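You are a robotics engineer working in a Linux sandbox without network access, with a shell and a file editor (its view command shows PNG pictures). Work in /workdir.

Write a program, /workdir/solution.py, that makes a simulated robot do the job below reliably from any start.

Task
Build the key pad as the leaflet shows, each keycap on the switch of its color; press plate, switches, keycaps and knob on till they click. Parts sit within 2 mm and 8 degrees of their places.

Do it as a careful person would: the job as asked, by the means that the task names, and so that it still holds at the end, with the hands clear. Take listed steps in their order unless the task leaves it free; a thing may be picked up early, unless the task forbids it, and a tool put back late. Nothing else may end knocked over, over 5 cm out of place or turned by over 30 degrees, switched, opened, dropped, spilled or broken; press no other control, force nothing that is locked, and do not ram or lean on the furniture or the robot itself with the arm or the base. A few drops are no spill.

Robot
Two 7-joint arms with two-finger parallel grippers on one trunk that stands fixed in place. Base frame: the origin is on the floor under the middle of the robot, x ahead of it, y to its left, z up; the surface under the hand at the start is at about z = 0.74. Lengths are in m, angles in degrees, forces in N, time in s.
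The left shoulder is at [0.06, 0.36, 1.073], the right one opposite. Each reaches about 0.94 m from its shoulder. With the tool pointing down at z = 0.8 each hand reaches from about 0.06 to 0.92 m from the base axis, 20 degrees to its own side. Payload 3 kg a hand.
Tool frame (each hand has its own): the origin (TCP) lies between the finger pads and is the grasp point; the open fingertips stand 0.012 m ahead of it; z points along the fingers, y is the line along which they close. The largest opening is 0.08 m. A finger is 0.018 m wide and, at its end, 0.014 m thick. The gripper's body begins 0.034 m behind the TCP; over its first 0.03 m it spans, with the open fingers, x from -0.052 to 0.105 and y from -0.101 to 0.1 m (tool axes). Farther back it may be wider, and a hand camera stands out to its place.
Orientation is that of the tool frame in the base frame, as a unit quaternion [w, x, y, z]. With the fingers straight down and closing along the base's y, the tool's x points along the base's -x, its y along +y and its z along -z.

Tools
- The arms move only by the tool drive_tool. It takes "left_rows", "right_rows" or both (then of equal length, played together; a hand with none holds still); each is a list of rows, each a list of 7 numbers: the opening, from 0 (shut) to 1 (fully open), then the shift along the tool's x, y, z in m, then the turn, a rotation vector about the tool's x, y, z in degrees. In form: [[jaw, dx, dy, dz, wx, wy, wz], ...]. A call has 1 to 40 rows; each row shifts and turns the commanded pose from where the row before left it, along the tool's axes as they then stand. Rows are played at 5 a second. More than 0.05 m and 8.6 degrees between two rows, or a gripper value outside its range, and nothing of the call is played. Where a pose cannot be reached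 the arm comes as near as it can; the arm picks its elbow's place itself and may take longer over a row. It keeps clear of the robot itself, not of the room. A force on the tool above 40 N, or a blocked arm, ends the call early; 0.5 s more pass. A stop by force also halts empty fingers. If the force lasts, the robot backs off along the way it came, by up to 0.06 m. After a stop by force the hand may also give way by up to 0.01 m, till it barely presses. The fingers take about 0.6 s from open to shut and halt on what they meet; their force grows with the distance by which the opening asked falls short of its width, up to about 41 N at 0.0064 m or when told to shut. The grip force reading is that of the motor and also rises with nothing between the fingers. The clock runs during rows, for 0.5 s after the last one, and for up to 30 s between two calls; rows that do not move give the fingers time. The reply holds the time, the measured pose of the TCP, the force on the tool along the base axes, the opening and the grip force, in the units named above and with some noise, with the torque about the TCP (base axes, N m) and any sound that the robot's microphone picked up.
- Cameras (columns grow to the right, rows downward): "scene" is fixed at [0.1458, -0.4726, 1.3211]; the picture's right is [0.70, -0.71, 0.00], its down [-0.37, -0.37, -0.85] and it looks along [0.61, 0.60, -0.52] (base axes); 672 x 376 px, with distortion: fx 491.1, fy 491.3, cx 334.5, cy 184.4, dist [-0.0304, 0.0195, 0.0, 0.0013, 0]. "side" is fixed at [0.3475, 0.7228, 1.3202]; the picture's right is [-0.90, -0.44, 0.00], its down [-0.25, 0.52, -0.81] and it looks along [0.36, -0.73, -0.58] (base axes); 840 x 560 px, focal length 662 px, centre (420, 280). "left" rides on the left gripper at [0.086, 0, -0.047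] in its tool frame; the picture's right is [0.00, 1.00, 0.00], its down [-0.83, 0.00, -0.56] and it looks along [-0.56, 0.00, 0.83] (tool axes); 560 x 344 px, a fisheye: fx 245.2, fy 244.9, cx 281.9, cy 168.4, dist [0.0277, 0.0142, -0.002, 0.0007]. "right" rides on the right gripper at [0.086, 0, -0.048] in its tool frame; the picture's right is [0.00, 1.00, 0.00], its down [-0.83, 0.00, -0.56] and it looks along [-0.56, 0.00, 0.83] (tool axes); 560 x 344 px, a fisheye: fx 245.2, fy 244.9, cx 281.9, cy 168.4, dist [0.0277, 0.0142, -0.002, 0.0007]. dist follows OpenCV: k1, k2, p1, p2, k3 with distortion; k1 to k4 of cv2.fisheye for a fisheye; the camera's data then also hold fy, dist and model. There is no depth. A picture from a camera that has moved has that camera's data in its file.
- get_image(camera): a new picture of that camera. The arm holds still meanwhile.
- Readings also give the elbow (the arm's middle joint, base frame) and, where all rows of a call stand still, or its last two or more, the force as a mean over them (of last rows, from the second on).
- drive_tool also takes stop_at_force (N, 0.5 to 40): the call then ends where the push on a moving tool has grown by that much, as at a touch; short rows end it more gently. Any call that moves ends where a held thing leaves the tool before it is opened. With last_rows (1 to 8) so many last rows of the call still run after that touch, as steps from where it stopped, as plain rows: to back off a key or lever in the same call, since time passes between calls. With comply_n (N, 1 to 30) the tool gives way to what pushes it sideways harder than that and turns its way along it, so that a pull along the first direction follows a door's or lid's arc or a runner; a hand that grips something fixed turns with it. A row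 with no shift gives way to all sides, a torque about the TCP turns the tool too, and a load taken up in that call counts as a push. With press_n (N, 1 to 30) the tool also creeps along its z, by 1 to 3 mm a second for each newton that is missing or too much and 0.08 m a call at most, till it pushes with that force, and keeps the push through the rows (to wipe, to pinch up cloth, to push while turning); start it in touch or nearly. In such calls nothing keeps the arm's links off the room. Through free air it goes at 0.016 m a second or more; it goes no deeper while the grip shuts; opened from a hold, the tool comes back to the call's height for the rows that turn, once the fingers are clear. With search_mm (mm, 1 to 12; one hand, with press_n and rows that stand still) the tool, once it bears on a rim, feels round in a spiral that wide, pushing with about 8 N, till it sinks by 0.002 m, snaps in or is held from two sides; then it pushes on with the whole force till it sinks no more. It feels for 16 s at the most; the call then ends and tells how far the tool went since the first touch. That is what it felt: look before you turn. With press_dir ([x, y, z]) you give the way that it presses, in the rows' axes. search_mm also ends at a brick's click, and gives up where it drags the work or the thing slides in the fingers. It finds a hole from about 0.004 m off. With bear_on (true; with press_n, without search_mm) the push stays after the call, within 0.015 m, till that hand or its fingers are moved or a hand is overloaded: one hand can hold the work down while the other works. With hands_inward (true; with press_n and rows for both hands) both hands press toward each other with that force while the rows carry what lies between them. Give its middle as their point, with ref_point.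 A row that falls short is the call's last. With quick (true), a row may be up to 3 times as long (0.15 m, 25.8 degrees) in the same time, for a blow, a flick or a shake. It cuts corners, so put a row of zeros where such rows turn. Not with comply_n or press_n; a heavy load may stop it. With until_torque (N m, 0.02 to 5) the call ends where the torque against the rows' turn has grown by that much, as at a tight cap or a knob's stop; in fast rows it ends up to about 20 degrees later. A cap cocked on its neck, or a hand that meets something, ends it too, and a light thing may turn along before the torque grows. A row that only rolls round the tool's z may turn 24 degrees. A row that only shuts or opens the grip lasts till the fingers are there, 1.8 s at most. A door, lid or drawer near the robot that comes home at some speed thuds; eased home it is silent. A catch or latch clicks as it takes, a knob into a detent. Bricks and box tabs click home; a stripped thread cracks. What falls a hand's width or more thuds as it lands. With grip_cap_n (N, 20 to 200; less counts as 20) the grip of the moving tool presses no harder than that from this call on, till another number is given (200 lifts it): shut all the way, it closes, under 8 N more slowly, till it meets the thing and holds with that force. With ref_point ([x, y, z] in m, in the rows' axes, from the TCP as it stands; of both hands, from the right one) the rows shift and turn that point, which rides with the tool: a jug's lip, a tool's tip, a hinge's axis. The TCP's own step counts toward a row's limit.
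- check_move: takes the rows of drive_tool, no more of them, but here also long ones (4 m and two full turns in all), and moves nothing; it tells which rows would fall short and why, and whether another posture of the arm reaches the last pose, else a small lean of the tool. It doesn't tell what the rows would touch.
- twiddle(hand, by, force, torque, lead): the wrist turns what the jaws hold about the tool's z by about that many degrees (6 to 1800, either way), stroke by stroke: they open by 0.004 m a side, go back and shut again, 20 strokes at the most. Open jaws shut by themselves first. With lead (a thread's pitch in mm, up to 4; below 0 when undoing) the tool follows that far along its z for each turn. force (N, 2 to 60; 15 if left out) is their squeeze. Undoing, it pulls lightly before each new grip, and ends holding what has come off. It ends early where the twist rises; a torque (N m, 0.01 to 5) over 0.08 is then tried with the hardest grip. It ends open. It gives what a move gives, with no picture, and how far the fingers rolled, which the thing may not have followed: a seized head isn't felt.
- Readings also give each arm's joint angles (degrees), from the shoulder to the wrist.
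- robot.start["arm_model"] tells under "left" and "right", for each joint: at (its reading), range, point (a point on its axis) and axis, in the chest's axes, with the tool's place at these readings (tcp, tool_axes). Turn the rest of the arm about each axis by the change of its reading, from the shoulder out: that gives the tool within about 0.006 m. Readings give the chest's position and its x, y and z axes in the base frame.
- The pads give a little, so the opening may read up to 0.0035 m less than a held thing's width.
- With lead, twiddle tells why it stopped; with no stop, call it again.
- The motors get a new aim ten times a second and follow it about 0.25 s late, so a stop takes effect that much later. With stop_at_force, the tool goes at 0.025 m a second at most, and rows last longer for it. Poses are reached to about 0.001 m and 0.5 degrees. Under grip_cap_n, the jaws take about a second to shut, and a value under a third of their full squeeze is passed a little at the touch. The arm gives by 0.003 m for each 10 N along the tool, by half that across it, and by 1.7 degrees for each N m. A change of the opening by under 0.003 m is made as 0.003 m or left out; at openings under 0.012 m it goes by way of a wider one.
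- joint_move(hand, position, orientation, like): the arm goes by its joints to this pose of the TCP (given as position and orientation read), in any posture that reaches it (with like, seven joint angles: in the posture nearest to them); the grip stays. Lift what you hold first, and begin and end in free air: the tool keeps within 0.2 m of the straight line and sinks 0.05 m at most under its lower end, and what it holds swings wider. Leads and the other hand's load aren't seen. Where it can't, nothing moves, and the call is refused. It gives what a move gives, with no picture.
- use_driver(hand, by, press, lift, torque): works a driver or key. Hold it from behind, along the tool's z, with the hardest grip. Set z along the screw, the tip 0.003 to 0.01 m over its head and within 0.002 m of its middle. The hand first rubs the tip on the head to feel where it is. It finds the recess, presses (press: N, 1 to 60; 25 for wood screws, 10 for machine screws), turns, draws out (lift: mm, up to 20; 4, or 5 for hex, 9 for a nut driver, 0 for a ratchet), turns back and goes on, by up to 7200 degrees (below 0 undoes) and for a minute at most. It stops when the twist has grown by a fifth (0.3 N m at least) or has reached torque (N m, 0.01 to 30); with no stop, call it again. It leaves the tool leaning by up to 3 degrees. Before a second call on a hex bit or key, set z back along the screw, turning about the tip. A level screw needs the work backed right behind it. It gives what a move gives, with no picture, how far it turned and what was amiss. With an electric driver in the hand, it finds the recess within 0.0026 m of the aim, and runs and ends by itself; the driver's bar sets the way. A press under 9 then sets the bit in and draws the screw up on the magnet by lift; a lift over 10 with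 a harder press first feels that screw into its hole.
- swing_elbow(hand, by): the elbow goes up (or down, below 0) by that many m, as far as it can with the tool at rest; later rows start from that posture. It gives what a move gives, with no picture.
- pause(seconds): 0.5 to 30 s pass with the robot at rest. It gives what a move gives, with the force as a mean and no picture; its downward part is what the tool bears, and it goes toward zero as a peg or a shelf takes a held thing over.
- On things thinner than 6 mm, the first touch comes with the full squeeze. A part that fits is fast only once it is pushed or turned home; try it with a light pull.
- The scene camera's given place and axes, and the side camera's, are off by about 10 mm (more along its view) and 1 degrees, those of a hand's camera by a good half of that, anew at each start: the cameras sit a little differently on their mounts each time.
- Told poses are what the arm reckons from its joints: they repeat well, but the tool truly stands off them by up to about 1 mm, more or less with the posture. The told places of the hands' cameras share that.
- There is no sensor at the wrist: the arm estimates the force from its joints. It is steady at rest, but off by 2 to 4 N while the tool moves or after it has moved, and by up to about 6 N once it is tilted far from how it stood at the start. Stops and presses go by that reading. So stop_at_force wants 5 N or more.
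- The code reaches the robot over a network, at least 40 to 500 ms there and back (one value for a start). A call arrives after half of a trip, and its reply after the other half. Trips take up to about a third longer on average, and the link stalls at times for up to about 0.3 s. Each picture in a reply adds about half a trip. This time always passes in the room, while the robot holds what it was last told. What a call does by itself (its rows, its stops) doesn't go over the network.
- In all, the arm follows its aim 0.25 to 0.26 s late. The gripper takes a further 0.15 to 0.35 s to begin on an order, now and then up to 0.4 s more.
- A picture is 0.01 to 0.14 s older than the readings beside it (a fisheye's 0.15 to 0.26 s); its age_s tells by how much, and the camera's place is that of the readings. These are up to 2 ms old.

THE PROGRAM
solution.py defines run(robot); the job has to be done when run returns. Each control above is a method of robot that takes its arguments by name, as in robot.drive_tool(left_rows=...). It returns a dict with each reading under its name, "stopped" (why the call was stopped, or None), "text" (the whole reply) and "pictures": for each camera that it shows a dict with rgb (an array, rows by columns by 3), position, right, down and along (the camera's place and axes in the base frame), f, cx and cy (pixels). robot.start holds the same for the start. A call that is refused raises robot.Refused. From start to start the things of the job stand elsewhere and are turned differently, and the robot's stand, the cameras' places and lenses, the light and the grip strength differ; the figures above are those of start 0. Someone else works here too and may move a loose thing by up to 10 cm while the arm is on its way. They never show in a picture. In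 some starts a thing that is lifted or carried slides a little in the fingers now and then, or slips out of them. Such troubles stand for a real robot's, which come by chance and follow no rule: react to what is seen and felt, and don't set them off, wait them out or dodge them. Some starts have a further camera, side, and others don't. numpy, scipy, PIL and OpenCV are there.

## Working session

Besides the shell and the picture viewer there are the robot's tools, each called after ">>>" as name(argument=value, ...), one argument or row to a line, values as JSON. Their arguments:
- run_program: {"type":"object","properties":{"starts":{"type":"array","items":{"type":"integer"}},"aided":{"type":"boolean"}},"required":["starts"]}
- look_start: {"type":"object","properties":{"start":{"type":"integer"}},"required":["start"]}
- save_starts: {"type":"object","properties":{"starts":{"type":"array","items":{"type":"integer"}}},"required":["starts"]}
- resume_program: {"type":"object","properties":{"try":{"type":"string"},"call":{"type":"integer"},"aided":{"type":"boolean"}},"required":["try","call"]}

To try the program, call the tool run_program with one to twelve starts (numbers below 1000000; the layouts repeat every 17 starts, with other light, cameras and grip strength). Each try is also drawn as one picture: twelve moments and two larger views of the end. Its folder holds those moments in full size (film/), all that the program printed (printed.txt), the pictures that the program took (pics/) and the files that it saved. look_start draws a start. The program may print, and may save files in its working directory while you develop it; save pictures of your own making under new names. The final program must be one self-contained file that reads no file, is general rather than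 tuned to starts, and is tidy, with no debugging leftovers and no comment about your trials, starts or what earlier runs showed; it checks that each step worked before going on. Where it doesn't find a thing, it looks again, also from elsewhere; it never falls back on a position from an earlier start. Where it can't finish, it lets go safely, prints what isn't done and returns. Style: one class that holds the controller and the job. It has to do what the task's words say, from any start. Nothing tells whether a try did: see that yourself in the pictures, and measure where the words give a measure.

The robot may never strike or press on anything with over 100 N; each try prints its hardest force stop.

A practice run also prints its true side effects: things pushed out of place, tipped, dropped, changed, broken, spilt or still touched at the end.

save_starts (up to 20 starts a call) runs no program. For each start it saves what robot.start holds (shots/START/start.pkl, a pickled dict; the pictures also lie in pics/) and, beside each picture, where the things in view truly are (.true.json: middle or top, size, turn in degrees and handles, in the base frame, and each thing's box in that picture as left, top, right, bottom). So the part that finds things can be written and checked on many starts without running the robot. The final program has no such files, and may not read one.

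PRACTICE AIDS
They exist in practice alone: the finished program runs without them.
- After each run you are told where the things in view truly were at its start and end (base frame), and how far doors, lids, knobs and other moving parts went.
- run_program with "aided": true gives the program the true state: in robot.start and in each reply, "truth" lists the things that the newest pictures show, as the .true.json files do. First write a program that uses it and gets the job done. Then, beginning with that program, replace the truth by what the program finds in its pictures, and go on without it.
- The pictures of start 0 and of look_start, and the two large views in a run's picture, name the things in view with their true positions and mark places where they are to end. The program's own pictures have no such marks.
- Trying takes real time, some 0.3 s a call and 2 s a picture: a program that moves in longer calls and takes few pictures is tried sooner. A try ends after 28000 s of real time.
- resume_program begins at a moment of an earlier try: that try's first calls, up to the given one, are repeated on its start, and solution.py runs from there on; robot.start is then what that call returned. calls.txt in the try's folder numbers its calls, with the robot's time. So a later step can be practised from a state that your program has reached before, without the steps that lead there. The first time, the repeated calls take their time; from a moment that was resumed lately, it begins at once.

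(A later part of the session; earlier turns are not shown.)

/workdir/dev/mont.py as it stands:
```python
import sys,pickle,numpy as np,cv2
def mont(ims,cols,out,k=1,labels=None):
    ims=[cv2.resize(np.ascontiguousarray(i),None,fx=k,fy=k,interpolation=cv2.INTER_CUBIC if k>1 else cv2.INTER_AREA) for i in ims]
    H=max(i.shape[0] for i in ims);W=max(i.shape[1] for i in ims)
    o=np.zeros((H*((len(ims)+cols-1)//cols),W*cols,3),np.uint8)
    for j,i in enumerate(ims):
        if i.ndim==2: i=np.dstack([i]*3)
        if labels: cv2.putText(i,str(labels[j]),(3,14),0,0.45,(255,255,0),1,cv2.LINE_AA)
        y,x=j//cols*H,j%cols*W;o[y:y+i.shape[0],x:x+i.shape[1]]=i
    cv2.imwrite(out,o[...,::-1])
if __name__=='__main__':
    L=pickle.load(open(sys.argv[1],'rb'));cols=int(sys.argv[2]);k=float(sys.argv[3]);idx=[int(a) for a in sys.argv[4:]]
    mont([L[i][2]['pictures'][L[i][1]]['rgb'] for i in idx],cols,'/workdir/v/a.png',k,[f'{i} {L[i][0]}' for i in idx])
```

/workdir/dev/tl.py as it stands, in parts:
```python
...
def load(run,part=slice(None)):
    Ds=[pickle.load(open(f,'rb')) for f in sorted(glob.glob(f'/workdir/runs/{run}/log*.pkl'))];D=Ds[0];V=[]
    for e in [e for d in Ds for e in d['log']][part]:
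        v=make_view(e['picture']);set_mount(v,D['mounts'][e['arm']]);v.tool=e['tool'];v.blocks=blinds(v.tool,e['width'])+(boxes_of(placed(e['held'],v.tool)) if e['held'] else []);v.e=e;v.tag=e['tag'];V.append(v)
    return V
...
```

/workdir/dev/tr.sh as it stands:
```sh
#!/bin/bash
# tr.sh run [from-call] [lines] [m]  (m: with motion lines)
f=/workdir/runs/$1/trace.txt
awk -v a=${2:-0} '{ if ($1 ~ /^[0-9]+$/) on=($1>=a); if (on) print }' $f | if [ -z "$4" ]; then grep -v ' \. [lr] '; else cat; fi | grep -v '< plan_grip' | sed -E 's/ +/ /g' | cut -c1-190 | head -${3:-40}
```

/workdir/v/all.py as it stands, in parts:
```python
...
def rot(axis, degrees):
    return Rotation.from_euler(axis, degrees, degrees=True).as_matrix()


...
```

```bash
cd /workdir; for r in 083_start20 084_start41 084_start46; do echo == $r; grep -E "force_back \[|check_board|review \[|pop|verify|stopped in.*above" runs/$r/trace.txt | sed -E 's/ +/ /g' | cut -c1-150 | grep -v '> check_board'; done; diff <(sed -n '/def force_back/,/def correct_height/p' v/src_084/g_grasp.py) <(sed -n '/def force_back/,/def correct_height/p' src/g_grasp.py)
```

```text
== 083_start20
 2 2 624 > verify []
 6 4 628 > force_back [<tool [720.15 70.34 785.63] y92.6 t180.0 s0.00>, [-42.25 999.1 -2.17], 0.0208]
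 31 4 700 ! check_board RuntimeError('the board has jammed off its place')
 36 6 708 > force_back [<tool [719.31 74.7 785.54] y92.3 t180.0 s0.00>, [-38.86 999.24 -1.06], 0.0208]
 64 6 795 ! check_board RuntimeError('the board has jammed off its place')
 69 8 802 > force_back [<tool [718.97 80.2 785.69] y92.2 t180.0 s0.00>, [-37.39 999.3 -0.71], 0.0208]
 94 8 881 ! check_board RuntimeError('the board has jammed off its place')
 99 10 888 > force_back [<tool [718.96 85.4 785.74] y92.2 t180.0 s0.00>, [-37.62 999.29 -0.48], 0.0208]
 125 10 962 ! check_board RuntimeError('the board has jammed off its place')
 130 12 969 > force_back [<tool [718.4 88.94 785.63] y92.0 t180.0 s0.00>, [-36.21 999.34 0.05], 0.0208]
 159 12 1068 ! check_board RuntimeError('the board has jammed off its place')
 159 12 1068 ! verify KeyError('repeats')
== 084_start41
 811 129 1687 . r 0 [ 679.7 -153.1 786.9] F [-0.8 -1.6 1.1] w19.0 ['heard: pop'] 
 955 145 1983 > verify []
 960 147 1992 > force_back [<tool [ 740.8 -167.14 784.66] y149.5 t180.0 s0.00>, [-861.19 508.27 2.95], 0.0208]
 983 147 2054 ! check_board RuntimeError('the board has jammed off its place')
 988 149 2062 > force_back [<tool [ 734.79 -162.35 784.5 ] y149.9 t180.0 s0.00>, [-864.92 501.91 3.22], 0.0208]
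1012 149 2137 ! check_board RuntimeError('the board has jammed off its place')
1017 151 2144 > force_back [<tool [ 730.15 -158.98 784.53] y150.3 t180.0 s0.00>, [-868.5 495.67 4.93], 0.0208]
1043 151 2217 ! check_board RuntimeError('the board has jammed off its place')
1048 153 2224 > force_back [<tool [ 726.75 -155.6 784.52] y150.8 t180.0 s0.00>, [-872.32 488.92 3.35], 0.0208]
1074 153 2308 ! check_board RuntimeError('the board has jammed off its place')
1079 155 2315 > force_back [<tool [ 721.1 -151.74 784.69] y151.3 t180.0 s0.00>, [-876.73 480.98 2.73], 0.0208]
1103 155 2378 ! check_board RuntimeError('the board has jammed off its place')
1108 157 2386 > force_back [<tool [ 718.08 -149.57 784.68] y151.6 t180.0 s0.00>, [-879.24 476.38 2.69], 0.0208]
1133 157 2441 ! check_board RuntimeError('the board has jammed off its place')
1138 159 2449 > review [<red keycap [-39. 15. 6.6] y-0.0 t0.0 s0.00>]
1163 161 2487 > review [<yellow keycap [-13. 15. 6.6] y-0.0 t0.0 s0.00>]
1190 163 2528 > review [<blue keycap [13. 15. 6.6] y-0.0 t0.0 s0.00>]
1216 165 2568 > review [<green keycap [-39. -15. 6.6] y-0.0 t0.0 s0.00>]
1236 167 2599 . r 1 [ 632.3 -120.6 793.1] F [-3.2 -0.7 31.1] w0.0 ['heard: pop'] 
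1239 167 2605 > review [<purple keycap [ 13. -15. 6.6] y-0.0 t0.0 s0.00>]
1263 169 2642 > review [<orange keycap [-13. -15. 6.6] y-0.0 t0.0 s0.00>]
1288 171 2680 > review [<knob [46. -0. 4.] y-0.0 t0.0 s0.00>]
1319 175 2728 > review [<red keycap [-39. 15. 6.6] y-0.0 t0.0 s0.00>]
1346 177 2769 > review [<yellow keycap [-13. 15. 6.6] y-0.0 t0.0 s0.00>]
1372 179 2808 > review [<blue keycap [13. 15. 6.6] y-0.0 t0.0 s0.00>]
1399 181 2849 > review [<green keycap [-39. -15. 6.6] y-0.0 t0.0 s0.00>]
1423 183 2886 ! verify KeyError('repeats')
== 084_start46
 830 126 1581 . r 5 [ 682.6 -119.6 813.1] F [-0.6 0. -0.6] w18.5 ['heard: pop'] 
 956 141 1854 . r 0 [ 707.4 -109.9 786.6] F [-1.8 -1.2 0.4] w18.7 ['heard: pop'] 
1054 152 2041 > verify []
1058 154 2045 > force_back [<tool [ 650.98 -141.04 784.22] y-167.0 t180.0 s0.00>, [975.62 218.98 -14.69], 0.0208]
1080 154 2117 ! check_board RuntimeError('the board has jammed off its place')
1084 156 2121 > force_back [<tool [ 656.06 -138.16 784.78] y-167.5 t180.0 s0.00>, [976.74 214.25 -8.29], 0.0208]
1107 156 2194 ! check_board RuntimeError('the board has jammed off its place')
1111 158 2199 > force_back [<tool [ 660.9 -135.93 784.82] y-168.0 t180.0 s0.00>, [978.45 206.35 -6.83], 0.0208]
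1133 158 2270 ! check_board RuntimeError('the board has jammed off its place')
1137 160 2274 > force_back [<tool [ 666.28 -134.12 784.34] y-168.1 t180.0 s0.00>, [979.06 203.48 -5.51], 0.0208]
1160 160 2342 ! check_board RuntimeError('the board has jammed off its place')
1164 162 2346 > force_back [<tool [ 671.34 -132.95 784.58] y-168.0 t180.0 s0.00>, [978.91 204.16 -7.87], 0.0208]
1187 162 2418 ! check_board RuntimeError('the board has jammed off its place')
1191 164 2422 > force_back [<tool [ 676.64 -130.75 784.79] y-168.4 t180.0 s0.00>, [980.04 198.61 -8.24], 0.0208]
1213 164 2494 ! check_board RuntimeError('the board has jammed off its place')
1217 166 2498 > force_back [<tool [ 682.14 -128.96 784.71] y-168.7 t180.0 s0.00>, [980.84 194.76 -4.14], 0.0208]
1236 166 2544 ! check_board RuntimeError('the board has jammed off its place')
1240 168 2548 > force_back [<tool [ 684.71 -128.07 784.65] y-168.9 t180.0 s0.00>, [981.67 190.4 -8.74], 0.0208]
1262 168 2614 ! check_board RuntimeError('the board has jammed off its place')
1262 168 2614 > review [<red keycap [-39. 15. 6.6] y-0.0 t0.0 s0.00>]
1288 170 2646 > review [<yellow keycap [-13. 15. 6.6] y-0.0 t0.0 s0.00>]
1313 172 2677 > review [<blue keycap [13. 15. 6.6] y-0.0 t0.0 s0.00>]
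1340 174 2709 > review [<green keycap [-39. -15. 6.6] y-0.0 t0.0 s0.00>]
1369 176 2744 > review [<purple keycap [ 13. -15. 6.6] y-0.0 t0.0 s0.00>]
1393 178 2773 > review [<orange keycap [-13. -15. 6.6] y-0.0 t0.0 s0.00>]
1415 180 2801 ! verify KeyError('repeats')
16c16
<                 if self.shift(step, rest=2 + 28 * (load[2] > 23)):
---
>                 if self.shift(step):
18a19,20
>                 if self.force()[2] > 25:
>                     self.readings = self.call("pause", seconds=25)
```

```bash
cd /workdir; cat dev/t_truth.py; sed -n '/^# ---.*shapes/,/^def /p' src/a_geom.py | head -5; grep -n "BULK\b" src/*.py | head; sed -n '/^FITS/,/^}/p;/^BULK/,/^}/p' src/*.py; sed -n 1,60p src/d_space.py
```

```text
import sys,pickle,glob,numpy as np
from tl import *
for run in sys.argv[1:]:
    logs=sum([pickle.load(open(f,'rb'))['log'] for f in sorted(glob.glob(f'/workdir/runs/{run}/log*.pkl'))],[])
    last=None
    for k,l in enumerate(logs):
        T=l['truth']
        if 'base' not in T or 'board' not in T: continue
        def f(n): return np.array(T[n]['centre'])*1e3
        R=rot('z',T['base']['yaw'])
        s=' '.join('%s %s y%.0f'%(n,((f(n)-f('base'))@R).round(1),wrap(T[n]['yaw']-T['base']['yaw'],180)) for n in('board','plate') if n in T)
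        if s!=last and l['pad']=='plate': print(k,l['call'],l['todo'][:1],f('base'),s)
        last=s
src/a_geom.py:139:BULK = {"table": [slab(1500, 1500, -100, 0)],
src/a_geom.py:164:            boxes += [box(thing, *corners) for corners in BULK[thing.kind]]
src/d_space.py:6:HAND_BULK = [((-46, -101, -110), (33, 101, -34)), ((33, -20, -46), (86, 20, -34)), ((-52, -20, -100), (106, 20, -46)),
src/d_space.py:8:FOREARM_BULK = [((-390, -60, -62), (50, 60, 62)), ((-220, -130, -55), (50, 0, 55))]
src/d_space.py:9:UPPER_ARM_BULK = ((0, -110, -68), (380, 110, 68))
src/d_space.py:80:             for corners in FOREARM_BULK]
src/d_space.py:82:    links.append(box(upper_arm, *UPPER_ARM_BULK))
src/e_move.py:101:                and clearance([box(pose, *corners) for corners in HAND_BULK] + stand.links, obstacles, 5 * MM) > 4 * MM)
src/g_grasp.py:481:        pose = self.pose_at(self.seat_of(part), (along, 0, BULK[part.kind][0][1][2]))
FITS = {kind: Record(width=width * MM, waist=waist * MM, depths=np.array(depths) * MM, seat=seat * MM,
                     clear=clear * MM, caught=caught * MM)
        for kind, width, waist, depths, seat, clear, caught in (
            ("board", 58, -1, (3.6, 2.6, 1.6, -0.7), 20, 15, 1.7),
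            ("plate", 58, -1.5, (4.5, 3.5, 2.5, -0.5), 25, 11, 3.2),
            ("switch", 15.6, 5.5, (-1.3,), 20, 7.5, 2.4),
            ("keycap", 18, 3.5, (1.4,), 31.6, 7, 2.6),
            ("knob", 20.8, 8, (2.0, 0.0, -3.0), 29, 14.5, 10.2))}

# The robot: fingertips beyond the TCP, widest opening, longest span from shoulder to wrist.
TIP = 12.3 * MM
OPENING = 0.08
PINCH = 16 * MM
SQUEEZE = 4.5 * MM
STRETCH = 0.702
LEANS = (-28, 46)
ROLL = 15
PARK = np.array([0.56, 0.52, 1.08])
# The most steps that are spent on one part.
PATIENCE = 30


# ---------------------------------------------------------------------------- geometry

def rot(axis, degrees):
    return Rotation.from_euler(axis, degrees, degrees=True).as_matrix()


def turn(vector):
    return Rotation.from_rotvec(vector).as_matrix()


def turn_of(matrix):
    return Rotation.from_matrix(matrix).as_rotvec()


def yaw_of(matrix):
    return heading(matrix[:, 0])


def heading(way):
    return np.degrees(np.arctan2(way[1], way[0]))


def tilt_of(matrix):
    return np.degrees(np.arccos(np.clip(matrix[2, 2], -1, 1)))


def wrap(degrees, period=360):
    return (degrees + period / 2) % period - period / 2


def norm(v):
    return np.linalg.norm(v, axis=-1)


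def unit(v):
    return v / (norm(v)[..., None] + 1e-12)


def body(kind, p, R=np.eye(3), colour=None):
    """A thing with a pose. Its load is what is fixed to it, given in its frame."""
    return Record(kind=kind, p=np.array(p, float), R=np.array(R, float), colour=colour, score=0.0, edges=0, load=[],
                  name=f"{colour} {kind}" if colour else kind)


def placed(thing, frame):
    """A copy of a body that is given in a frame, in the axes that the frame is given in."""
    return body(thing.kind, frame.p + frame.R @ thing.p, frame.R @ thing.R, thing.colour)


def relative(thing, frame):
    """A copy of a body, given in a frame."""
    return body(thing.kind, (thing.p - frame.p) @ frame.R, frame.R.T @ thing.R, thing.colour)


def raised(pose, height):
    return body(pose.kind, pose.p + height * UP, pose.R, pose.colour)


def with_load(thing):
    return [thing] + [placed(part, thing) for part in thing.load]


def slab(x, y, z0, z1, at=(0, 0)):
    return (at[0] - x, at[1] - y, z0), (at[0] + x, at[1] + y, z1)


# The boxes (mm) that a body fills.
BULK = {"table": [slab(1500, 1500, -100, 0)],
BULK = {"table": [slab(1500, 1500, -100, 0)],
        "tray": [slab(104.6, 89.6, 0, 4)] + [slab(2.3, 89.6, 0, 9.2, (s * 102.3, 0)) for s in (-1, 1)]
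        "tray": [slab(104.6, 89.6, 0, 4)] + [slab(2.3, 89.6, 0, 9.2, (s * 102.3, 0)) for s in (-1, 1)]
                + [slab(104.6, 2.3, 0, 9.2, (0, s * 87.3)) for s in (-1, 1)],
                + [slab(104.6, 2.3, 0, 9.2, (0, s * 87.3)) for s in (-1, 1)],
        "ribs": [slab(22.5, 3, 0, 13, at) for at in product((-48, 48), (-50, -29.5, 29.5, 50))],
        "ribs": [slab(22.5, 3, 0, 13, at) for at in product((-48, 48), (-50, -29.5, 29.5, 50))],
        "base": [slab(73, 37, 0, 14.5)] + [slab(3, 3, 14.5, 29, post / MM) for post in POSTS],
        "base": [slab(73, 37, 0, 14.5)] + [slab(3, 3, 14.5, 29, post / MM) for post in POSTS],
        "board": [slab(66, 29, -2, 0), slab(7, 7, 0, 7, SHAFT / MM), slab(3, 3, 7, 21, SHAFT / MM)],
        "board": [slab(66, 29, -2, 0), slab(7, 7, 0, 7, SHAFT / MM), slab(3, 3, 7, 21, SHAFT / MM)],
        "plate": [slab(66, 29, -3, 0)],
        "plate": [slab(66, 29, -3, 0)],
        "switch": [slab(7.8, 7.8, 0, 11), slab(2.2, 2.2, 11, 15)],
        "switch": [slab(7.8, 7.8, 0, 11), slab(2.2, 2.2, 11, 15)],
        "keycap": [slab(9, 9, 0, 9.9)],
        "keycap": [slab(9, 9, 0, 9.9)],
        "knob": [slab(10.2, 10.2, 0, 16.5)]}
        "knob": [slab(10.2, 10.2, 0, 16.5)]}




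def box(frame, low, high):
def box(frame, low, high):
    """A box given by two corners (mm) in a frame: its middle, its axes and its half sizes."""
    """A box given by two corners (mm) in a frame: its middle, its axes and its half sizes."""
    low, high = np.array(low) * MM, np.array(high) * MM
    low, high = np.array(low) * MM, np.array(high) * MM
    return frame.p + frame.R @ ((low + high) / 2), frame.R, np.abs(high - low) / 2
    return frame.p + frame.R @ ((low + high) / 2), frame.R, np.abs(high - low) / 2




def boxes_of(*things):
def boxes_of(*things):
    boxes = []
    boxes = []
    for thing in things:
    for thing in things:
        if thing.kind == "leaflet":
        if thing.kind == "leaflet":
            sheet = body("sheet", thing.p, thing.R @ turn([-LEAFLET_LEAN, 0, 0]))
            sheet = body("sheet", thing.p, thing.R @ turn([-LEAFLET_LEAN, 0, 0]))
            boxes += [box(sheet, (-215, -4, 0), (215, 10, 300)), box(sheet, (-215, 0, 0), (215, 110, 200))]
            boxes += [box(sheet, (-215, -4, 0), (215, 10, 300)), box(sheet, (-215, 0, 0), (215, 110, 200))]
        else:
        else:
            boxes += [box(thing, *corners) for corners in BULK[thing.kind]]
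            boxes += [box(thing, *corners) for corners in BULK[thing.kind]]
    return boxes
    return boxes




def stack(boxes):
def stack(boxes):
    return tuple(np.array(column) for column in zip(*boxes))
    return tuple(np.array(column) for column in zip(*boxes))




def hidden(eye, points, boxes):
def hidden(eye, points, boxes):
    """Which points the boxes hide from the eye; a box that is only grazed hides nothing."""
    """Which points the boxes hide from the eye; a box that is only grazed hides nothing."""
    if not boxes:
    if not boxes:
        return np.zeros(len(points), bool)
        return np.zeros(len(points), bool)
    middles, R, half = stack(boxes)
    middles, R, half = stack(boxes)
    half, R = half[..., None] - 0.5 * MM, R.transpose(0, 2, 1)
    half, R = half[..., None] - 0.5 * MM, R.transpose(0, 2, 1)
    start, way = R @ (eye - middles)[..., None], R @ (points - eye).T + 1e-12
    start, way = R @ (eye - middles)[..., None], R @ (points - eye).T + 1e-12
    a, b = (-half - start) / way, (half - start) / way
    a, b = (-half - start) / way, (half - start) / way
    enter, leave = np.minimum(a, b).max(1), np.maximum(a, b).min(1)
    enter, leave = np.minimum(a, b).max(1), np.maximum(a, b).min(1)
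    return ((enter < leave) & (enter < 1 - MM / norm(points - eye)) & (leave > 0)).any(0)
    return ((enter < leave) & (enter < 1 - MM / norm(points - eye)) & (leave > 0)).any(0)




def blinds(tool, opening):
def blinds(tool, opening):
    """The boxes of the gripper that stand in its camera's view."""
    """The boxes of the gripper that stand in its camera's view."""
    g = opening / 2 / MM
    g = opening / 2 / MM
    return [box(tool, *slab(33, 102, -100, -33))] + [
    return [box(tool, *slab(33, 102, -100, -33))] + [
        box(tool, (-w, s * (g + a), z0), (w, s * (g + b), z1)) for s in (-1, 1)
        box(tool, (-w, s * (g + a), z0), (w, s * (g + b), z1)) for s in (-1, 1)
        for w, a, b, z0, z1 in ((10.5, 0, 15.5, -8.5, 13.5), (12.5, 5.5, 32, -40, -6))]
        for w, a, b, z0, z1 in ((10.5, 0, 15.5, -8.5, 13.5), (12.5, 5.5, 32, -40, -6))]




# ---------------------------------------------------------------------------- cameras
# ---------------------------------------------------------------------------- cameras


def make_view(picture):
def make_view(picture):
    """A picture with its camera; 'light' is the picture in linear brightness."""
    """A picture with its camera; 'light' is the picture in linear brightness."""
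    u, _, vt = np.linalg.svd(np.array([picture["right"], picture["down"], picture["along"]], float).T)
    u, _, vt = np.linalg.svd(np.array([picture["right"], picture["down"], picture["along"]], float).T)
    rgb = np.asarray(picture["rgb"], np.float32) / 255
    rgb = np.asarray(picture["rgb"], np.float32) / 255
    view = Record(told_p=np.array(picture["position"], float), told_R=u @ vt, rgb=rgb,
    view = Record(told_p=np.array(picture["position"], float), told_R=u @ vt, rgb=rgb,
                  f=np.array([picture["f"], picture.get("fy", picture["f"])]),
                  f=np.array([picture["f"], picture.get("fy", picture["f"])]),
                  c=np.array([picture["cx"], picture["cy"]]),
                  c=np.array([picture["cx"], picture["cy"]]),
                  k=np.array(picture.get("dist", np.zeros(5)), float),
                  k=np.array(picture.get("dist", np.zeros(5)), float),
                  fisheye=picture.get("model") == "fisheye",
                  fisheye=picture.get("model") == "fisheye",
                  light=cv2.GaussianBlur(rgb ** 2.2, (0, 0), 0.6), blocks=[], features={})
                  light=cv2.GaussianBlur(rgb ** 2.2, (0, 0), 0.6), blocks=[], features={})
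    set_mount(view, np.zeros(6))
    set_mount(view, np.zeros(6))
    return view
    return view




def set_mount(view, mount):
def set_mount(view, mount):
    """Corrects the camera's told place by a shift and a turn in its own axes."""
    """Corrects the camera's told place by a shift and a turn in its own axes."""
    view.p = view.told_p + view.told_R @ mount[:3]
    view.p = view.told_p + view.told_R @ mount[:3]
    view.R = view.told_R @ turn(mount[3:])
    view.R = view.told_R @ turn(mount[3:])




def project(view, points):
def project(view, points):
    q = (np.asarray(points) - view.p) @ view.R
    q = (np.asarray(points) - view.p) @ view.R
    k = view.k
    k = view.k
    if view.fisheye:
    if view.fisheye:
        r = np.hypot(q[..., 0], q[..., 1]) + 1e-12
        r = np.hypot(q[..., 0], q[..., 1]) + 1e-12
        t = np.arctan2(r, q[..., 2])
        t = np.arctan2(r, q[..., 2])
        s = t * t
        s = t * t
        flat = q[..., :2] * (t * (1 + s * (k[0] + s * (k[1] + s * (k[2] + s * k[3])))) / r)[..., None]
        flat = q[..., :2] * (t * (1 + s * (k[0] + s * (k[1] + s * (k[2] + s * k[3])))) / r)[..., None]
    else:
    else:
        depth = np.maximum(q[..., 2], 1e-3)
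        depth = np.maximum(q[..., 2], 1e-3)
        x, y = np.clip(q[..., 0] / depth, -2, 2), np.clip(q[..., 1] / depth, -2, 2)
        x, y = np.clip(q[..., 0] / depth, -2, 2), np.clip(q[..., 1] / depth, -2, 2)
        s = x * x + y * y
        s = x * x + y * y
        g = np.maximum(1 + s * (k[0] + s * (k[1] + s * k[4])), 0.8)
        g = np.maximum(1 + s * (k[0] + s * (k[1] + s * k[4])), 0.8)
        flat = np.stack([x * g + 2 * k[2] * x * y + k[3] * (s + 2 * x * x),
        flat = np.stack([x * g + 2 * k[2] * x * y + k[3] * (s + 2 * x * x),
                         y * g + k[2] * (s + 2 * y * y) + 2 * k[3] * x * y], -1)
                         y * g + k[2] * (s + 2 * y * y) + 2 * k[3] * x * y], -1)
    return flat * view.f + view.c
    return flat * view.f + view.c




def in_picture(view, uv, margin=4):
def in_picture(view, uv, margin=4):
    rows, cols = view.rgb.shape[:2]
    rows, cols = view.rgb.shape[:2]
    ok = (uv[..., 0] > margin) & (uv[..., 0] < cols - margin) & (uv[..., 1] > margin) & (uv[..., 1] < rows - margin)
    ok = (uv[..., 0] > margin) & (uv[..., 0] < cols - margin) & (uv[..., 1] > margin) & (uv[..., 1] < rows - margin)
    if view.fisheye:
    if view.fisheye:
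        ok &= norm((uv - view.c) / view.f) < 1.12 - margin / view.f[0]
        ok &= norm((uv - view.c) / view.f) < 1.12 - margin / view.f[0]
    return ok
    return ok




def sample(image, uv):
def sample(image, uv):
    """The image's values at an array of pixel positions, rows by columns by 2."""
    """The image's values at an array of pixel positions, rows by columns by 2."""
    return cv2.remap(image, uv.astype(np.float32), None, cv2.INTER_CUBIC, borderMode=cv2.BORDER_REPLICATE)
    return cv2.remap(image, uv.astype(np.float32), None, cv2.INTER_CUBIC, borderMode=cv2.BORDER_REPLICATE)




# ---------------------------------------------------------------------------- fitting edges
# ---------------------------------------------------------------------------- fitting edges


def square(middle, width, depth, z, count, share=0.7):
def square(middle, width, depth, z, count, share=0.7):
    """Points along the sides of a level rectangle (mm), with their outward normals."""
    """Points along the sides of a level rectangle (mm), with their outward normals."""
    points, normals = [], []
    points, normals = [], []
    for n, a, b in (((1, 0), width, depth), ((-1, 0), width, depth), ((0, 1), depth, width), ((0, -1), depth, width)):
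    for n, a, b in (((1, 0), width, depth), ((-1, 0), width, depth), ((0, 1), depth, width), ((0, -1), depth, width)):
        along = np.linspace(-share, share, count)[:, None] * b / 2 * np.array([-n[1], n[0], 0])
        along = np.linspace(-share, share, count)[:, None] * b / 2 * np.array([-n[1], n[0], 0])
        points.append(middle + (along + np.array([n[0] * a / 2, n[1] * a / 2, z])) * MM)
        points.append(middle + (along + np.array([n[0] * a / 2, n[1] * a / 2, z])) * MM)
        normals.append(np.tile([n[0], n[1], 0.0], (count, 1)))
        normals.append(np.tile([n[0], n[1], 0.0], (count, 1)))
    return np.vstack(points), np.vstack(normals)
    return np.vstack(points), np.vstack(normals)




def ring(middle, radius, z, count):
def ring(middle, radius, z, count):
    a = np.arange(count) * 2 * np.pi / count
    a = np.arange(count) * 2 * np.pi / count
< truncated lines 352-3623 >
...ed = held.kind == "keycap" and tilt_of(placed(held, pose).R) > ROLL / 2
        sunk = self.feel_in(pose, rolled)
        sunk = self.feel_in(pose, rolled)
        if rolled:
        if rolled:
            # This centres the keycap on its stem. Any deeper, the finger would be wedged against the next keycap.
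            # This centres the keycap on its stem. Any deeper, the finger would be wedged against the next keycap.
            self.push(pose, most=11)
            self.push(pose, most=11)
        elif held.kind in HEART and (self.clicks == clicks or self.spare_clicks() < 1):
        elif held.kind in HEART and (self.clicks == clicks or self.spare_clicks() < 1):
            sunk = self.push(pose) or held.kind != "switch" and self.tool().p[2] - pose.p[2] < sizes.caught
            sunk = self.push(pose) or held.kind != "switch" and self.tool().p[2] - pose.p[2] < sizes.caught
        if not sunk:
        if not sunk:
            held.refused = True
            held.refused = True
            raise RuntimeError(f"the {held.name} doesn't go in")
            raise RuntimeError(f"the {held.name} doesn't go in")
        self.things[held.name] = self.release({"keycap": 2, "switch": 3.4}.get(held.kind, 6) * MM)
        self.things[held.name] = self.release({"keycap": 2, "switch": 3.4}.get(held.kind, 6) * MM)
        if self.clicks > clicks:
        if self.clicks > clicks:
            self.note_fitted(held.name)
            self.note_fitted(held.name)
        elif rolled:
        elif rolled:
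            self.things[held.name].R = self.seat_of(held).R
            self.things[held.name].R = self.seat_of(held).R


    # ------------------------------------------------------------------------ the job
    # ------------------------------------------------------------------------ the job


    def prepare(self):
    def prepare(self):
        """The builder gets to know its camera, the large parts with their tray, and the table's height."""
        """The builder gets to know its camera, the large parts with their tray, and the table's height."""
        views, name = self.calibrate("plate"), self.arm.name + " tray"
        views, name = self.calibrate("plate"), self.arm.name + " tray"
        trays = [body("tray", self.things[name].p, self.things[name].R @ rot("z", swing)) for swing in (0, 90)]
        trays = [body("tray", self.things[name].p, self.things[name].R @ rot("z", swing)) for swing in (0, 90)]
        for tray in trays:
        for tray in trays:
            fit([tray], views, (15, 15, 3, 0.3, 0.3, 4), self.others(name), (24, 16, 12, 8, 5, 3, 2))
            fit([tray], views, (15, 15, 3, 0.3, 0.3, 4), self.others(name), (24, 16, 12, 8, 5, 3, 2))
        self.things[name] = max(trays, key=lambda tray: tray.score)
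        self.things[name] = max(trays, key=lambda tray: tray.score)
        self.things[name].load = [body("ribs", 0 * UP)]
        self.things[name].load = [body("ribs", 0 * UP)]
        self.locate("base", heading(self.things["base"].p - self.arm.shoulder))
        self.locate("base", heading(self.things["base"].p - self.arm.shoulder))
        self.arm.level = self.things["table"].p[2] = self.things["base"].p[2]
        self.arm.level = self.things["table"].p[2] = self.things["base"].p[2]


    def orient(self):
    def orient(self):
        """The base is the same both ways round: the way that suits the arm better is taken."""
        """The base is the same both ways round: the way that suits the arm better is taken."""
        base, costs = self.things["base"], []
        base, costs = self.things["base"], []
        for _ in range(2):
        for _ in range(2):
            base.R = base.R @ rot("z", 180)
            base.R = base.R @ rot("z", 180)
            grips = [self.plan_grip(name, self.arms) for name in ("board", "plate")]
            grips = [self.plan_grip(name, self.arms) for name in ("board", "plate")]
            cost = sum(grip.cost if grip else 100 for grip in grips) + 60 * (not self.can_work_on(base))
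            cost = sum(grip.cost if grip else 100 for grip in grips) + 60 * (not self.can_work_on(base))
            costs.append((cost, base.R))
            costs.append((cost, base.R))
        base.R = min(costs, key=lambda cost: cost[0])[1]
        base.R = min(costs, key=lambda cost: cost[0])[1]


    def redo_board(self):
    def redo_board(self):
        """If the plate won't go on, the board may have jammed or been pushed out of its seat: it is put on anew."""
        """If the plate won't go on, the board may have jammed or been pushed out of its seat: it is put on anew."""
        if not any(self.attempt(self.check_board) for _ in range(8)):
        if not any(self.attempt(self.check_board) for _ in range(8)):
            self.spent["plate"] = PATIENCE
            self.spent["plate"] = PATIENCE
            return
            return
        base = self.things["base"]
        base = self.things["base"]
        self.things["board"], base.load = with_load(base)[1], []
        self.things["board"], base.load = with_load(base)[1], []
        self.todo.insert(0, "board")
        self.todo.insert(0, "board")
        self.doubted = True
        self.doubted = True


    def advance(self, name):
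    def advance(self, name):
        """Makes the next step toward fitting a part: finding, taking, moving or righting it, putting it in."""
        """Makes the next step toward fitting a part: finding, taking, moving or righting it, putting it in."""
        held = self.arm.held
        held = self.arm.held
        if held and held.name == name and held.chances:
        if held and held.name == name and held.chances:
            self.insert()
            self.insert()
        elif held:
        elif held:
            self.set_down()
            self.set_down()
            if held.name == "plate" and held.refused:
            if held.name == "plate" and held.refused:
                self.redo_board()
                self.redo_board()
        elif self.pad == "base" and not self.can_work_on(self.things["base"], STRETCH + 0.006):
        elif self.pad == "base" and not self.can_work_on(self.things["base"], STRETCH + 0.006):
            self.move_base()
            self.move_base()
        elif name in self.things:
        elif name in self.things:
            self.take(name)
            self.take(name)
        else:
        else:
            self.hunt(name)
            self.hunt(name)


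    def review(self, part):
    def review(self, part):
        """Presses a fitted part once more."""
        """Presses a fitted part once more."""
        self.use(self.builder)
        self.use(self.builder)
        self.locate(self.pad, heading(self.things[self.pad].p - self.arm.shoulder))
        self.locate(self.pad, heading(self.things[self.pad].p - self.arm.shoulder))
        self.press(part)
        self.press(part)


    def recover(self):
    def recover(self):
        """Draws the hand up if it is near something."""
        """Draws the hand up if it is near something."""
        if not self.is_free(self.tool(), self.obstacles(), passing=True):
        if not self.is_free(self.tool(), self.obstacles(), passing=True):
            self.shift(25 * MM * UP, step=6 * MM)
            self.shift(25 * MM * UP, step=6 * MM)


    def attempt(self, step, *details):
    def attempt(self, step, *details):
        """Makes a step; tells whether it went well."""
        """Makes a step; tells whether it went well."""
        try:
        try:
            step(*details)
            step(*details)
            return True
            return True
        except (RuntimeError, ValueError, self.robot.Refused) as trouble:
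        except (RuntimeError, ValueError, self.robot.Refused) as trouble:
            print(f"Trouble: {trouble}.")
            print(f"Trouble: {trouble}.")
            if step != self.recover:
            if step != self.recover:
                self.attempt(self.recover)
                self.attempt(self.recover)
            return False
            return False


    def build(self):
    def build(self):
        """Follows the leaflet's steps for as long as they succeed."""
        """Follows the leaflet's steps for as long as they succeed."""
        self.attempt(self.survey)
        self.attempt(self.survey)
        for step in (self.prepare, self.read_leaflet):
        for step in (self.prepare, self.read_leaflet):
            if not any(self.attempt(step) for _ in range(3)):
            if not any(self.attempt(step) for _ in range(3)):
                return
                return
        self.orient()
        self.orient()
        # Of the second row's keycaps the middle one comes last: that leaves room for the fingers at the outer ones.
        # Of the second row's keycaps the middle one comes last: that leaves room for the fingers at the outer ones.
        self.todo = (["board", "plate"] + [f"{colour} switch" for colour in self.colours]
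        self.todo = (["board", "plate"] + [f"{colour} switch" for colour in self.colours]
                     + [f"{self.colours[key]} keycap" for key in (0, 1, 2, 3, 5, 4)] + ["knob"])
                     + [f"{self.colours[key]} keycap" for key in (0, 1, 2, 3, 5, 4)] + ["knob"])
        while self.todo and self.spent[self.todo[0]] < PATIENCE:
        while self.todo and self.spent[self.todo[0]] < PATIENCE:
            self.spent[self.todo[0]] += 1
            self.spent[self.todo[0]] += 1
            self.attempt(self.advance, self.todo[0])
            self.attempt(self.advance, self.todo[0])
        if not self.todo:
        if not self.todo:
            self.todo = self.verify()
            self.todo = self.verify()


    def verify(self):
    def verify(self):
        """Frees the board if it has jammed and presses home what has come loose; gives what is still amiss."""
        """Frees the board if it has jammed and presses home what has come loose; gives what is still amiss."""
        tops = [part for part in with_load(self.things[self.pad])[::-1] if part.kind in ("plate", "keycap", "knob")]
        tops = [part for part in with_load(self.things[self.pad])[::-1] if part.kind in ("plate", "keycap", "knob")]
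        for parts in (tops, tops, []):
        for parts in (tops, tops, []):
            amiss = ["freeing the board"] * (not any(self.attempt(self.check_board) for _ in range(8)))
            amiss = ["freeing the board"] * (not any(self.attempt(self.check_board) for _ in range(8)))
            if self.spare_clicks() >= 0:
            if self.spare_clicks() >= 0:
                return amiss
                return amiss
            for part in parts:
            for part in parts:
                if self.spare_clicks() < 0:
                if self.spare_clicks() < 0:
                    self.attempt(self.review, part)
                    self.attempt(self.review, part)
        return amiss + ["pressing home a part that has come loose"]
        return amiss + ["pressing home a part that has come loose"]


    def leave(self):
    def leave(self):
        """Sets down what is still held, clears the hand away and says how the job stands."""
        """Sets down what is still held, clears the hand away and says how the job stands."""
        for step in (self.set_down, self.set_down, self.let_go):
        for step in (self.set_down, self.set_down, self.let_go):
            if self.arm.held:
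            if self.arm.held:
                self.attempt(step)
                self.attempt(step)
        if not self.attempt(self.park):
        if not self.attempt(self.park):
            self.attempt(self.park)
            self.attempt(self.park)
        print(f"Not done: {', '.join(self.todo)}." if self.todo else "The key pad is built.")
        print(f"Not done: {', '.join(self.todo)}." if self.todo else "The key pad is built.")




def run(robot):
def run(robot):
    builder = KeyPadBuilder(robot)
    builder = KeyPadBuilder(robot)
    try:
    try:
        builder.build()
        builder.build()
    finally:
    finally:
        builder.leave()
        builder.leave()


# ---------------------------------------------------------------------------- room to move

# In mm: the gripper's body, its camera, the flange and the last link; the forearm with its bulge; the upper arm.
HAND_BULK = [((-46, -101, -110), (33, 101, -34)), ((33, -20, -46), (86, 20, -34)), ((-52, -20, -100), (106, 20, -46)),
             slab(50, 90, -150, -105), slab(50, 50, -270, -150)]
FOREARM_BULK = [((-390, -60, -62), (50, 60, 62)), ((-220, -130, -55), (50, 0, 55))]
UPPER_ARM_BULK = ((0, -110, -68), (380, 110, 68))


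def finger_boxes(tool, narrow, wide):
    """The room that the fingers take between two openings."""
    a, b = narrow / 2 / MM, wide / 2 / MM
    return [box(tool, (-w, s * (a + inner), z0), (w, s * (b + outer), z1)) for s in (-1, 1)
            for w, inner, outer, z0, z1 in ((9, 0, 14, -8, TIP / MM), (11, 4, 30, -40, -6))]


def clearance(boxes, obstacles, far=30 * MM):
    """The least gap between some boxes and a stack of others, below 0 where they overlap."""
    (pa, Ra, ha), (pb, Rb, hb) = stack(boxes), obstacles
    outside = np.abs(np.einsum("nmi,mij->nmj", pa[:, None] - pb, Rb)) - hb
    i, j = np.nonzero(norm(np.maximum(outside, 0)) - norm(ha)[:, None] < far)
    if not len(i):
        return far
    a, b = Ra[i].transpose(0, 2, 1), Rb[j].transpose(0, 2, 1)
    axes = np.concatenate([a, b, np.cross(a[:, :, None], b[:, None]).reshape(-1, 9, 3)], 1)
    size = norm(axes)
    apart = (np.abs(axes @ (pa[i] - pb[j])[..., None]) - np.abs(axes @ Ra[i]) @ ha[i][..., None]
             - np.abs(axes @ Rb[j]) @ hb[j][..., None])[..., 0]
    return min(far, np.where(size > 0.02, apart / np.maximum(size, 0.02), -1).max(1).min())


def pointing(yaw, lean=(0, 0, 0)):
    """The tool's axes: down, turned by yaw (at 0 its camera is toward the robot), then leant."""
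    return turn(lean) @ rot("z", yaw) @ TOOL_DOWN


def yaw_and_lean(R):
    axis = np.cross(-UP, R[:, 2])
    lean = unit(axis) * np.arctan2(norm(axis), -R[2, 2])
    return yaw_of(turn(-lean) @ R @ TOOL_DOWN), lean


def describe_arm(name, start):
    """An arm's measures, and the place of its camera in the tool's frame."""
    model = start["arm_model"][name]
    points = np.array(model["point"])
    chest = np.array(start["chest position"])
    back = (points[4] - model["tcp"]) @ np.array(model["tool_axes"][2])
    twist = np.sort(np.array(model["range"][6]) * -np.sign(np.dot(model["axis"][6], model["tool_axes"][2])))
    return Record(name=name, shoulder=chest + points[1], upper=norm(points[3] - points[1]),
                  fore=norm(points[4] - points[3]), length=-back, twist=twist,
                  offset=np.sqrt(norm(points[4] - model["tcp"]) ** 2 - back ** 2),
                  side=np.sign(points[1][1]), mount=np.zeros(6), level=None, jaw=1.0, held=None, view=None)


def is_too_far(arm, tool, stretch):
    return norm(tool.p - arm.length * tool.R[:, 2] - arm.shoulder) > stretch + arm.offset
```

```bash
cd /workdir/dev; cat t_boff.py; cat > t_dir.py <<'E'
import sys,pickle,glob,numpy as np
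from tl import *
for run in sorted(sum([glob.glob(f'/workdir/runs/{p}*') for p in sys.argv[1:]],[])):
    fs=sorted(glob.glob(f'{run}/log*.pkl'))
    if not fs: continue
    try: logs=pickle.load(open(fs[-1],'rb'))['log']
    except Exception as e: continue
    if not logs: continue
    T=logs[-1]['truth']
    if 'base' not in T or 'board' not in T: continue
    o=(np.array(T['board']['centre'])-T['base']['centre'])@rot('z',T['board']['yaw'])*1e3
    if abs(o[0])>1.4 or o[2]<15.5: print(run.split('/')[-1],o.round(1),T['board']['tilt'])
E
python3 t_dir.py 037 041 049 05 061 067 069 07 2>&1 | tail -50
```

```text
import sys
from tl import *
def offs(v):
    e=v.e;pad=copy(e['things']['plate'])
    if norm(v.p-pad.p)>.2: return
    set_mount(v,e['mount'])
    fit([pad],[v],(3,3,2,.3,.3,2),(),(8,5,3,2,1.5))
    if pad.score<.7: return
    b=placed(body('board',[0,0,-.005]),pad);oth=[p for p in with_load(pad) if p.kind in HEART]
    wall=Record(**vars(v))
    wall.blocks=v.blocks+[box(pad,*slab(66,3.5,-3,0,(0,y))) for y in(-25.5,25.5)]+[box(pad,*slab(66,8,-3,0))]+[box(pad,*slab(6,29,-3,0,(x,0))) for x in(-52,-26,0,26)]
    fit([b],[wall],(2,2,0,0,0,0),oth,(3,2,1.5))
    if b.edges>=14: return relative(b,pad).p[:2]*1e3,(v.p-pad.p)@pad.R
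if __name__=='__main__':
  for run in sys.argv[1:]:
    try: V=load(run,slice(0,90))
    except Exception as e: continue
    out=[]
    for k,v in enumerate(V):
        e=v.e
        if e['pad']!='plate' or v.tag not in('line_up','locate') or e['arm']!=e['builder'] or 'switch' not in e['todo'][0]: continue
        o=offs(v)
        if o and len(out)<6: out.append('%5.2f,%5.2f%s'%(*o[0],'<>'[int(o[1][0]>e['things']['plate'].p[0]*0-.013)]))
    if out: print(run.ljust(12),' '.join(out),flush=True)
037_start0 [ 2.2 -0.  15. ] 0
041_start2 [ 4.5  0.2 15. ] 0
049_start16 [ 2.1  0.8 15. ] 0
049_start8 [ 4.4  0.5 15. ] 0
061_start13 [ 2.2 -0.2 15. ] 0
067_start33 [ 2.  -0.3 15. ] 0
069_start2 [ 1.7  1.  15. ] 0
069_start26 [-2.  1. 15.] 0
070_start0 [ 1.4  0.4 15. ] 0
070_start13 [ 3.2  0.2 15. ] 0
070_start2 [ 2.2  0.1 15. ] 0
070_start26 [ 3.   1.1 15. ] 0
070_start8 [ 2.2  0.3 15. ] 0
071_start0 [ 3.6  0.4 15. ] 0
071_start16 [ 2.1  0.7 15. ] 0
071_start2 [ 3.1  0.6 15. ] 0
072_start17 [-215.6   28.1   14. ] 0
074_start13 [ 4.1  0.6 15. ] 0
074_start2 [ 2.2  0.4 15. ] 0
075_start20 [ 2.  -0.2 15. ] 0
077_start20 [ 1. -0. 15.] 0
077_start21 [ 4.3 -1.  15. ] 0
078_start20 [ 1. -0. 15.] 1
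```

```bash
cd /workdir/dev; timeout 550 python3 t_boff.py $(ls ../runs | grep -E "^(075|084)") 2>&1 | tail -30; for r in 084_start41 084_start46 075_start20; do n=$(grep -m1 "> centre_board" ../runs/$r/trace.txt | awk '{print $1}'); echo $r; ./tr.sh $r $n 18 m | cut -c1-120; done
```

```text
075_start20  -0.80, 0.55< -0.64, 0.58< -0.45, 0.73< -0.59, 0.62<
075_start21  -0.61, 0.49< -0.57, 0.38< -0.37, 0.32<
075_start24   0.47, 0.45>  0.83, 0.44>  0.68, 0.55>  0.75, 0.28>  0.79, 0.37>
075_start26  -0.67, 0.33< -0.51, 0.35< -0.42, 0.42< -0.54, 0.18< -0.28, 0.05<
075_start28  -0.17,-0.12<  0.04,-0.19<  0.13,-0.27< -0.05,-0.54< -0.15,-0.47<
075_start30   0.11, 0.23< -0.00, 0.23<  0.19, 0.18< -0.27,-0.02< -0.11,-0.29<
075_start31   0.23,-0.25< -0.27,-0.18< -0.27,-0.21< -0.39,-0.51< -0.41,-0.48<
075_start32  -0.06, 0.39<  0.11, 0.41<  0.17, 0.35<  0.13, 0.33<  0.11, 0.15<
075_start35   0.07,-0.54<  0.04,-0.40<  0.10,-0.38< -0.26,-0.53<
075_start40   0.05, 0.45<  0.23, 0.45<  0.22, 0.40< -0.02, 0.39< -0.18, 0.33<
084_start36  -0.06, 0.20<  0.14, 0.08<  0.17, 0.07<  0.14,-0.10<
084_start37  -0.12, 0.51<  0.19, 0.60<  0.25, 0.46< -0.55, 0.26< -0.60, 0.38<
084_start38  -0.24, 0.04< -0.08,-0.19< -0.07,-0.24< -0.05,-0.65<
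084_start39   0.44,-0.20>  0.33,-0.13>  0.36,-0.16>  0.39,-0.64>
084_start41   0.67, 0.35>  0.22, 0.33>  0.37, 0.20>  0.32,-0.08>  0.27,-0.11>
084_start42   0.65, 0.46>  0.82, 0.45>  0.88, 0.45>  0.72, 0.36>  0.75, 0.51>
084_start44   0.03, 0.22>  0.04, 0.39>  0.13, 0.24> -0.03, 0.02>
084_start45   0.03,-0.03<  0.04,-0.01<  0.14,-0.02< -0.00,-0.34<
084_start46   0.57,-0.03>  0.58, 0.03>  0.57, 0.14>  0.69,-0.23>  0.80,-0.24>
084_start41
 82 25 163 < track plate True <plate [ 695.23 -145.4 764.9 ] y-28.9 t0.1 s0.99> (0.0s)
 82 25 163 < locate <plate [ 695.23 -145.4 764.9 ] y-28.9 t0.1 s0.99> (0.4s)
 82 25 163 < is_seated plate True (0.0s)
 82 25 163 > finish [plate]
 82 25 163 > centre_board []
 83 25 166 . r 5 [ 765.6 -184.1 792.6] F [ 0.6 -0.4 -0.2] w0.0 
 84 25 168 . r 3 [ 765.7 -184.1 782.1] F [ 0.5 0.6 -0.3] w0.0 
 85 25 169 . r 1 [ 765.7 -184. 781.2] F [0.2 1. 0.6] w0.0 
 86 25 171 . r 7 [ 765.3 -184. 769.4] F [-0.1 0.3 0.4] w0.0 
 87 25 174 . r 9 [ 758.8 -181.6 769.5] F [ 3.8 -0.8 0.1] w0.0 
 88 25 176 . r 1 [ 761.7 -181.8 769.5] F [ 0.3 1.2 -0.9] w0.0 
 89 25 178 . r 4 [ 761.6 -182. 792.8] F [-0.6 0.6 0.2] w0.0 
 90 25 181 . r 10 [ 623.4 -106.2 793.7] F [-0.6 -0.4 0.7] w0.0 
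 91 25 183 . r 3 [ 623.5 -106.2 782. ] F [-0.2 1.2 0.1] w0.0 
 92 25 184 . r 1 [ 623.5 -106.3 781.1] F [-0.3 1.1 0.6] w0.0 
 93 25 187 . r 7 [ 623.5 -105.7 769.6] F [-1.4 -0.1 -0.9] w0.0 
 94 25 190 . r 9 [ 630.2 -108.4 768.9] F [-4. 3.5 -0.7] w0.0 
 95 25 191 . r 1 [ 627.8 -108.4 769.1] F [-0.4 1.8 -0.3] w0.0 
084_start46
 90 25 162 < track plate True <plate [ 705.66 -132.79 764.46] y-167.7 t0.2 s1.00> (0.0s)
 90 25 162 < locate <plate [ 705.66 -132.79 764.46] y-167.7 t0.2 s1.00> (0.4s)
 90 25 162 < is_seated plate True (0.0s)
 90 25 162 > finish [plate]
 90 25 162 > centre_board []
 91 25 165 . r 5 [ 627.5 -149.6 792.6] F [ 0.2 -0.8 -0.5] w0.0 
 92 25 166 . r 3 [ 627.5 -149.6 780.2] F [-0.8 -1.1 -0.7] w0.0 
 93 25 169 . r 7 [ 627.5 -149.6 768.2] F [-0.6 -0.5 0.6] w0.0 
 94 25 172 . r 10 [ 634.4 -148.5 767.7] F [-4.9 -0.5 1.1] w0.0 
 95 25 173 . r 1 [ 632.3 -148.8 768.7] F [-0.3 0.4 -0.6] w0.0 
 96 25 175 . r 4 [ 632.3 -149.2 792.2] F [ 0.6 0.6 -1.4] w0.0 
 97 25 178 . r 10 [ 785.3 -114.9 793.6] F [ 0.3 -1.7 -0.2] w0.0 
 98 25 180 . r 3 [ 786.9 -115. 780.3] F [ 0.6 0.2 -0.6] w0.0 
 99 25 181 . r 1 [ 785.4 -115. 780.5] F [0.6 0.8 0.1] w0.0 
 100 25 183 . r 7 [ 785.8 -115.2 768.2] F [-0.1 -0.1 0.8] w0.0 
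 101 25 186 . r 10 [ 777.9 -117.2 769.6] F [ 4.5 0.7 -0.4] w0.0 
 102 25 187 . r 1 [ 780.3 -116.6 768.6] F [-0.3 -0.5 -0.1] w0.0 
 103 25 189 . r 4 [ 780.8 -115.9 792.6] F [-0.6 -1.1 0.2] w0.0 
075_start20
 87 25 147 < track plate True <plate [718.99 117.18 765.16] y-87.0 t0.2 s0.99> (0.0s)
 87 25 147 < locate <plate [718.99 117.18 765.16] y-87.0 t0.2 s0.99> (0.4s)
 87 25 147 < is_seated plate True (0.0s)
 87 25 147 > finish [plate]
 87 25 147 > centre_board []
 88 25 149 . l 4 [723.2 37.5 790.9] F [-0.2 0. 1.7] w0.0 
 89 25 151 . l 3 [723. 37.3 780.6] F [0. 1.3 1.1] w0.0 
 90 25 153 . l 7 [723. 37.3 769.2] F [ 0.2 -0.1 -0.2] w0.0 
 91 25 156 . l 9 [723. 43.1 768.9] F [ 1.2 -3.4 0.1] w0.0 
 92 25 157 . l 1 [722.8 42. 769. ] F [ 0.3 -0.1 0.6] w0.0 
 93 25 159 . l 4 [722.6 42.3 791.1] F [-0. 0.3 -1.4] w0.0 
 94 25 162 . l 10 [715.7 197.4 790.4] F [ 0.2 -0.1 -1.7] w0.0 
 95 25 164 . l 2 [715. 196.5 781.6] F [-0.4 -0.3 -1. ] w0.0 
 96 25 165 . l 1 [714.8 198.1 780.7] F [-0.7 -0.3 -0.4] w0.0 
 97 25 166 . l 1 [714.6 196.7 780.6] F [-0.9 -0.6 -0.3] w0.0 
 98 25 169 . l 7 [714.5 197. 768.7] F [-0.5 0.6 0. ] w0.0 
 99 25 171 . l 6 [714.7 192.5 768.8] F [-0.2 1.7 0.4] w0.0 
 100 25 172 . l 1 [715.1 195.3 768.8] F [ 0.1 0.6 -0.3] w0.0 
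```

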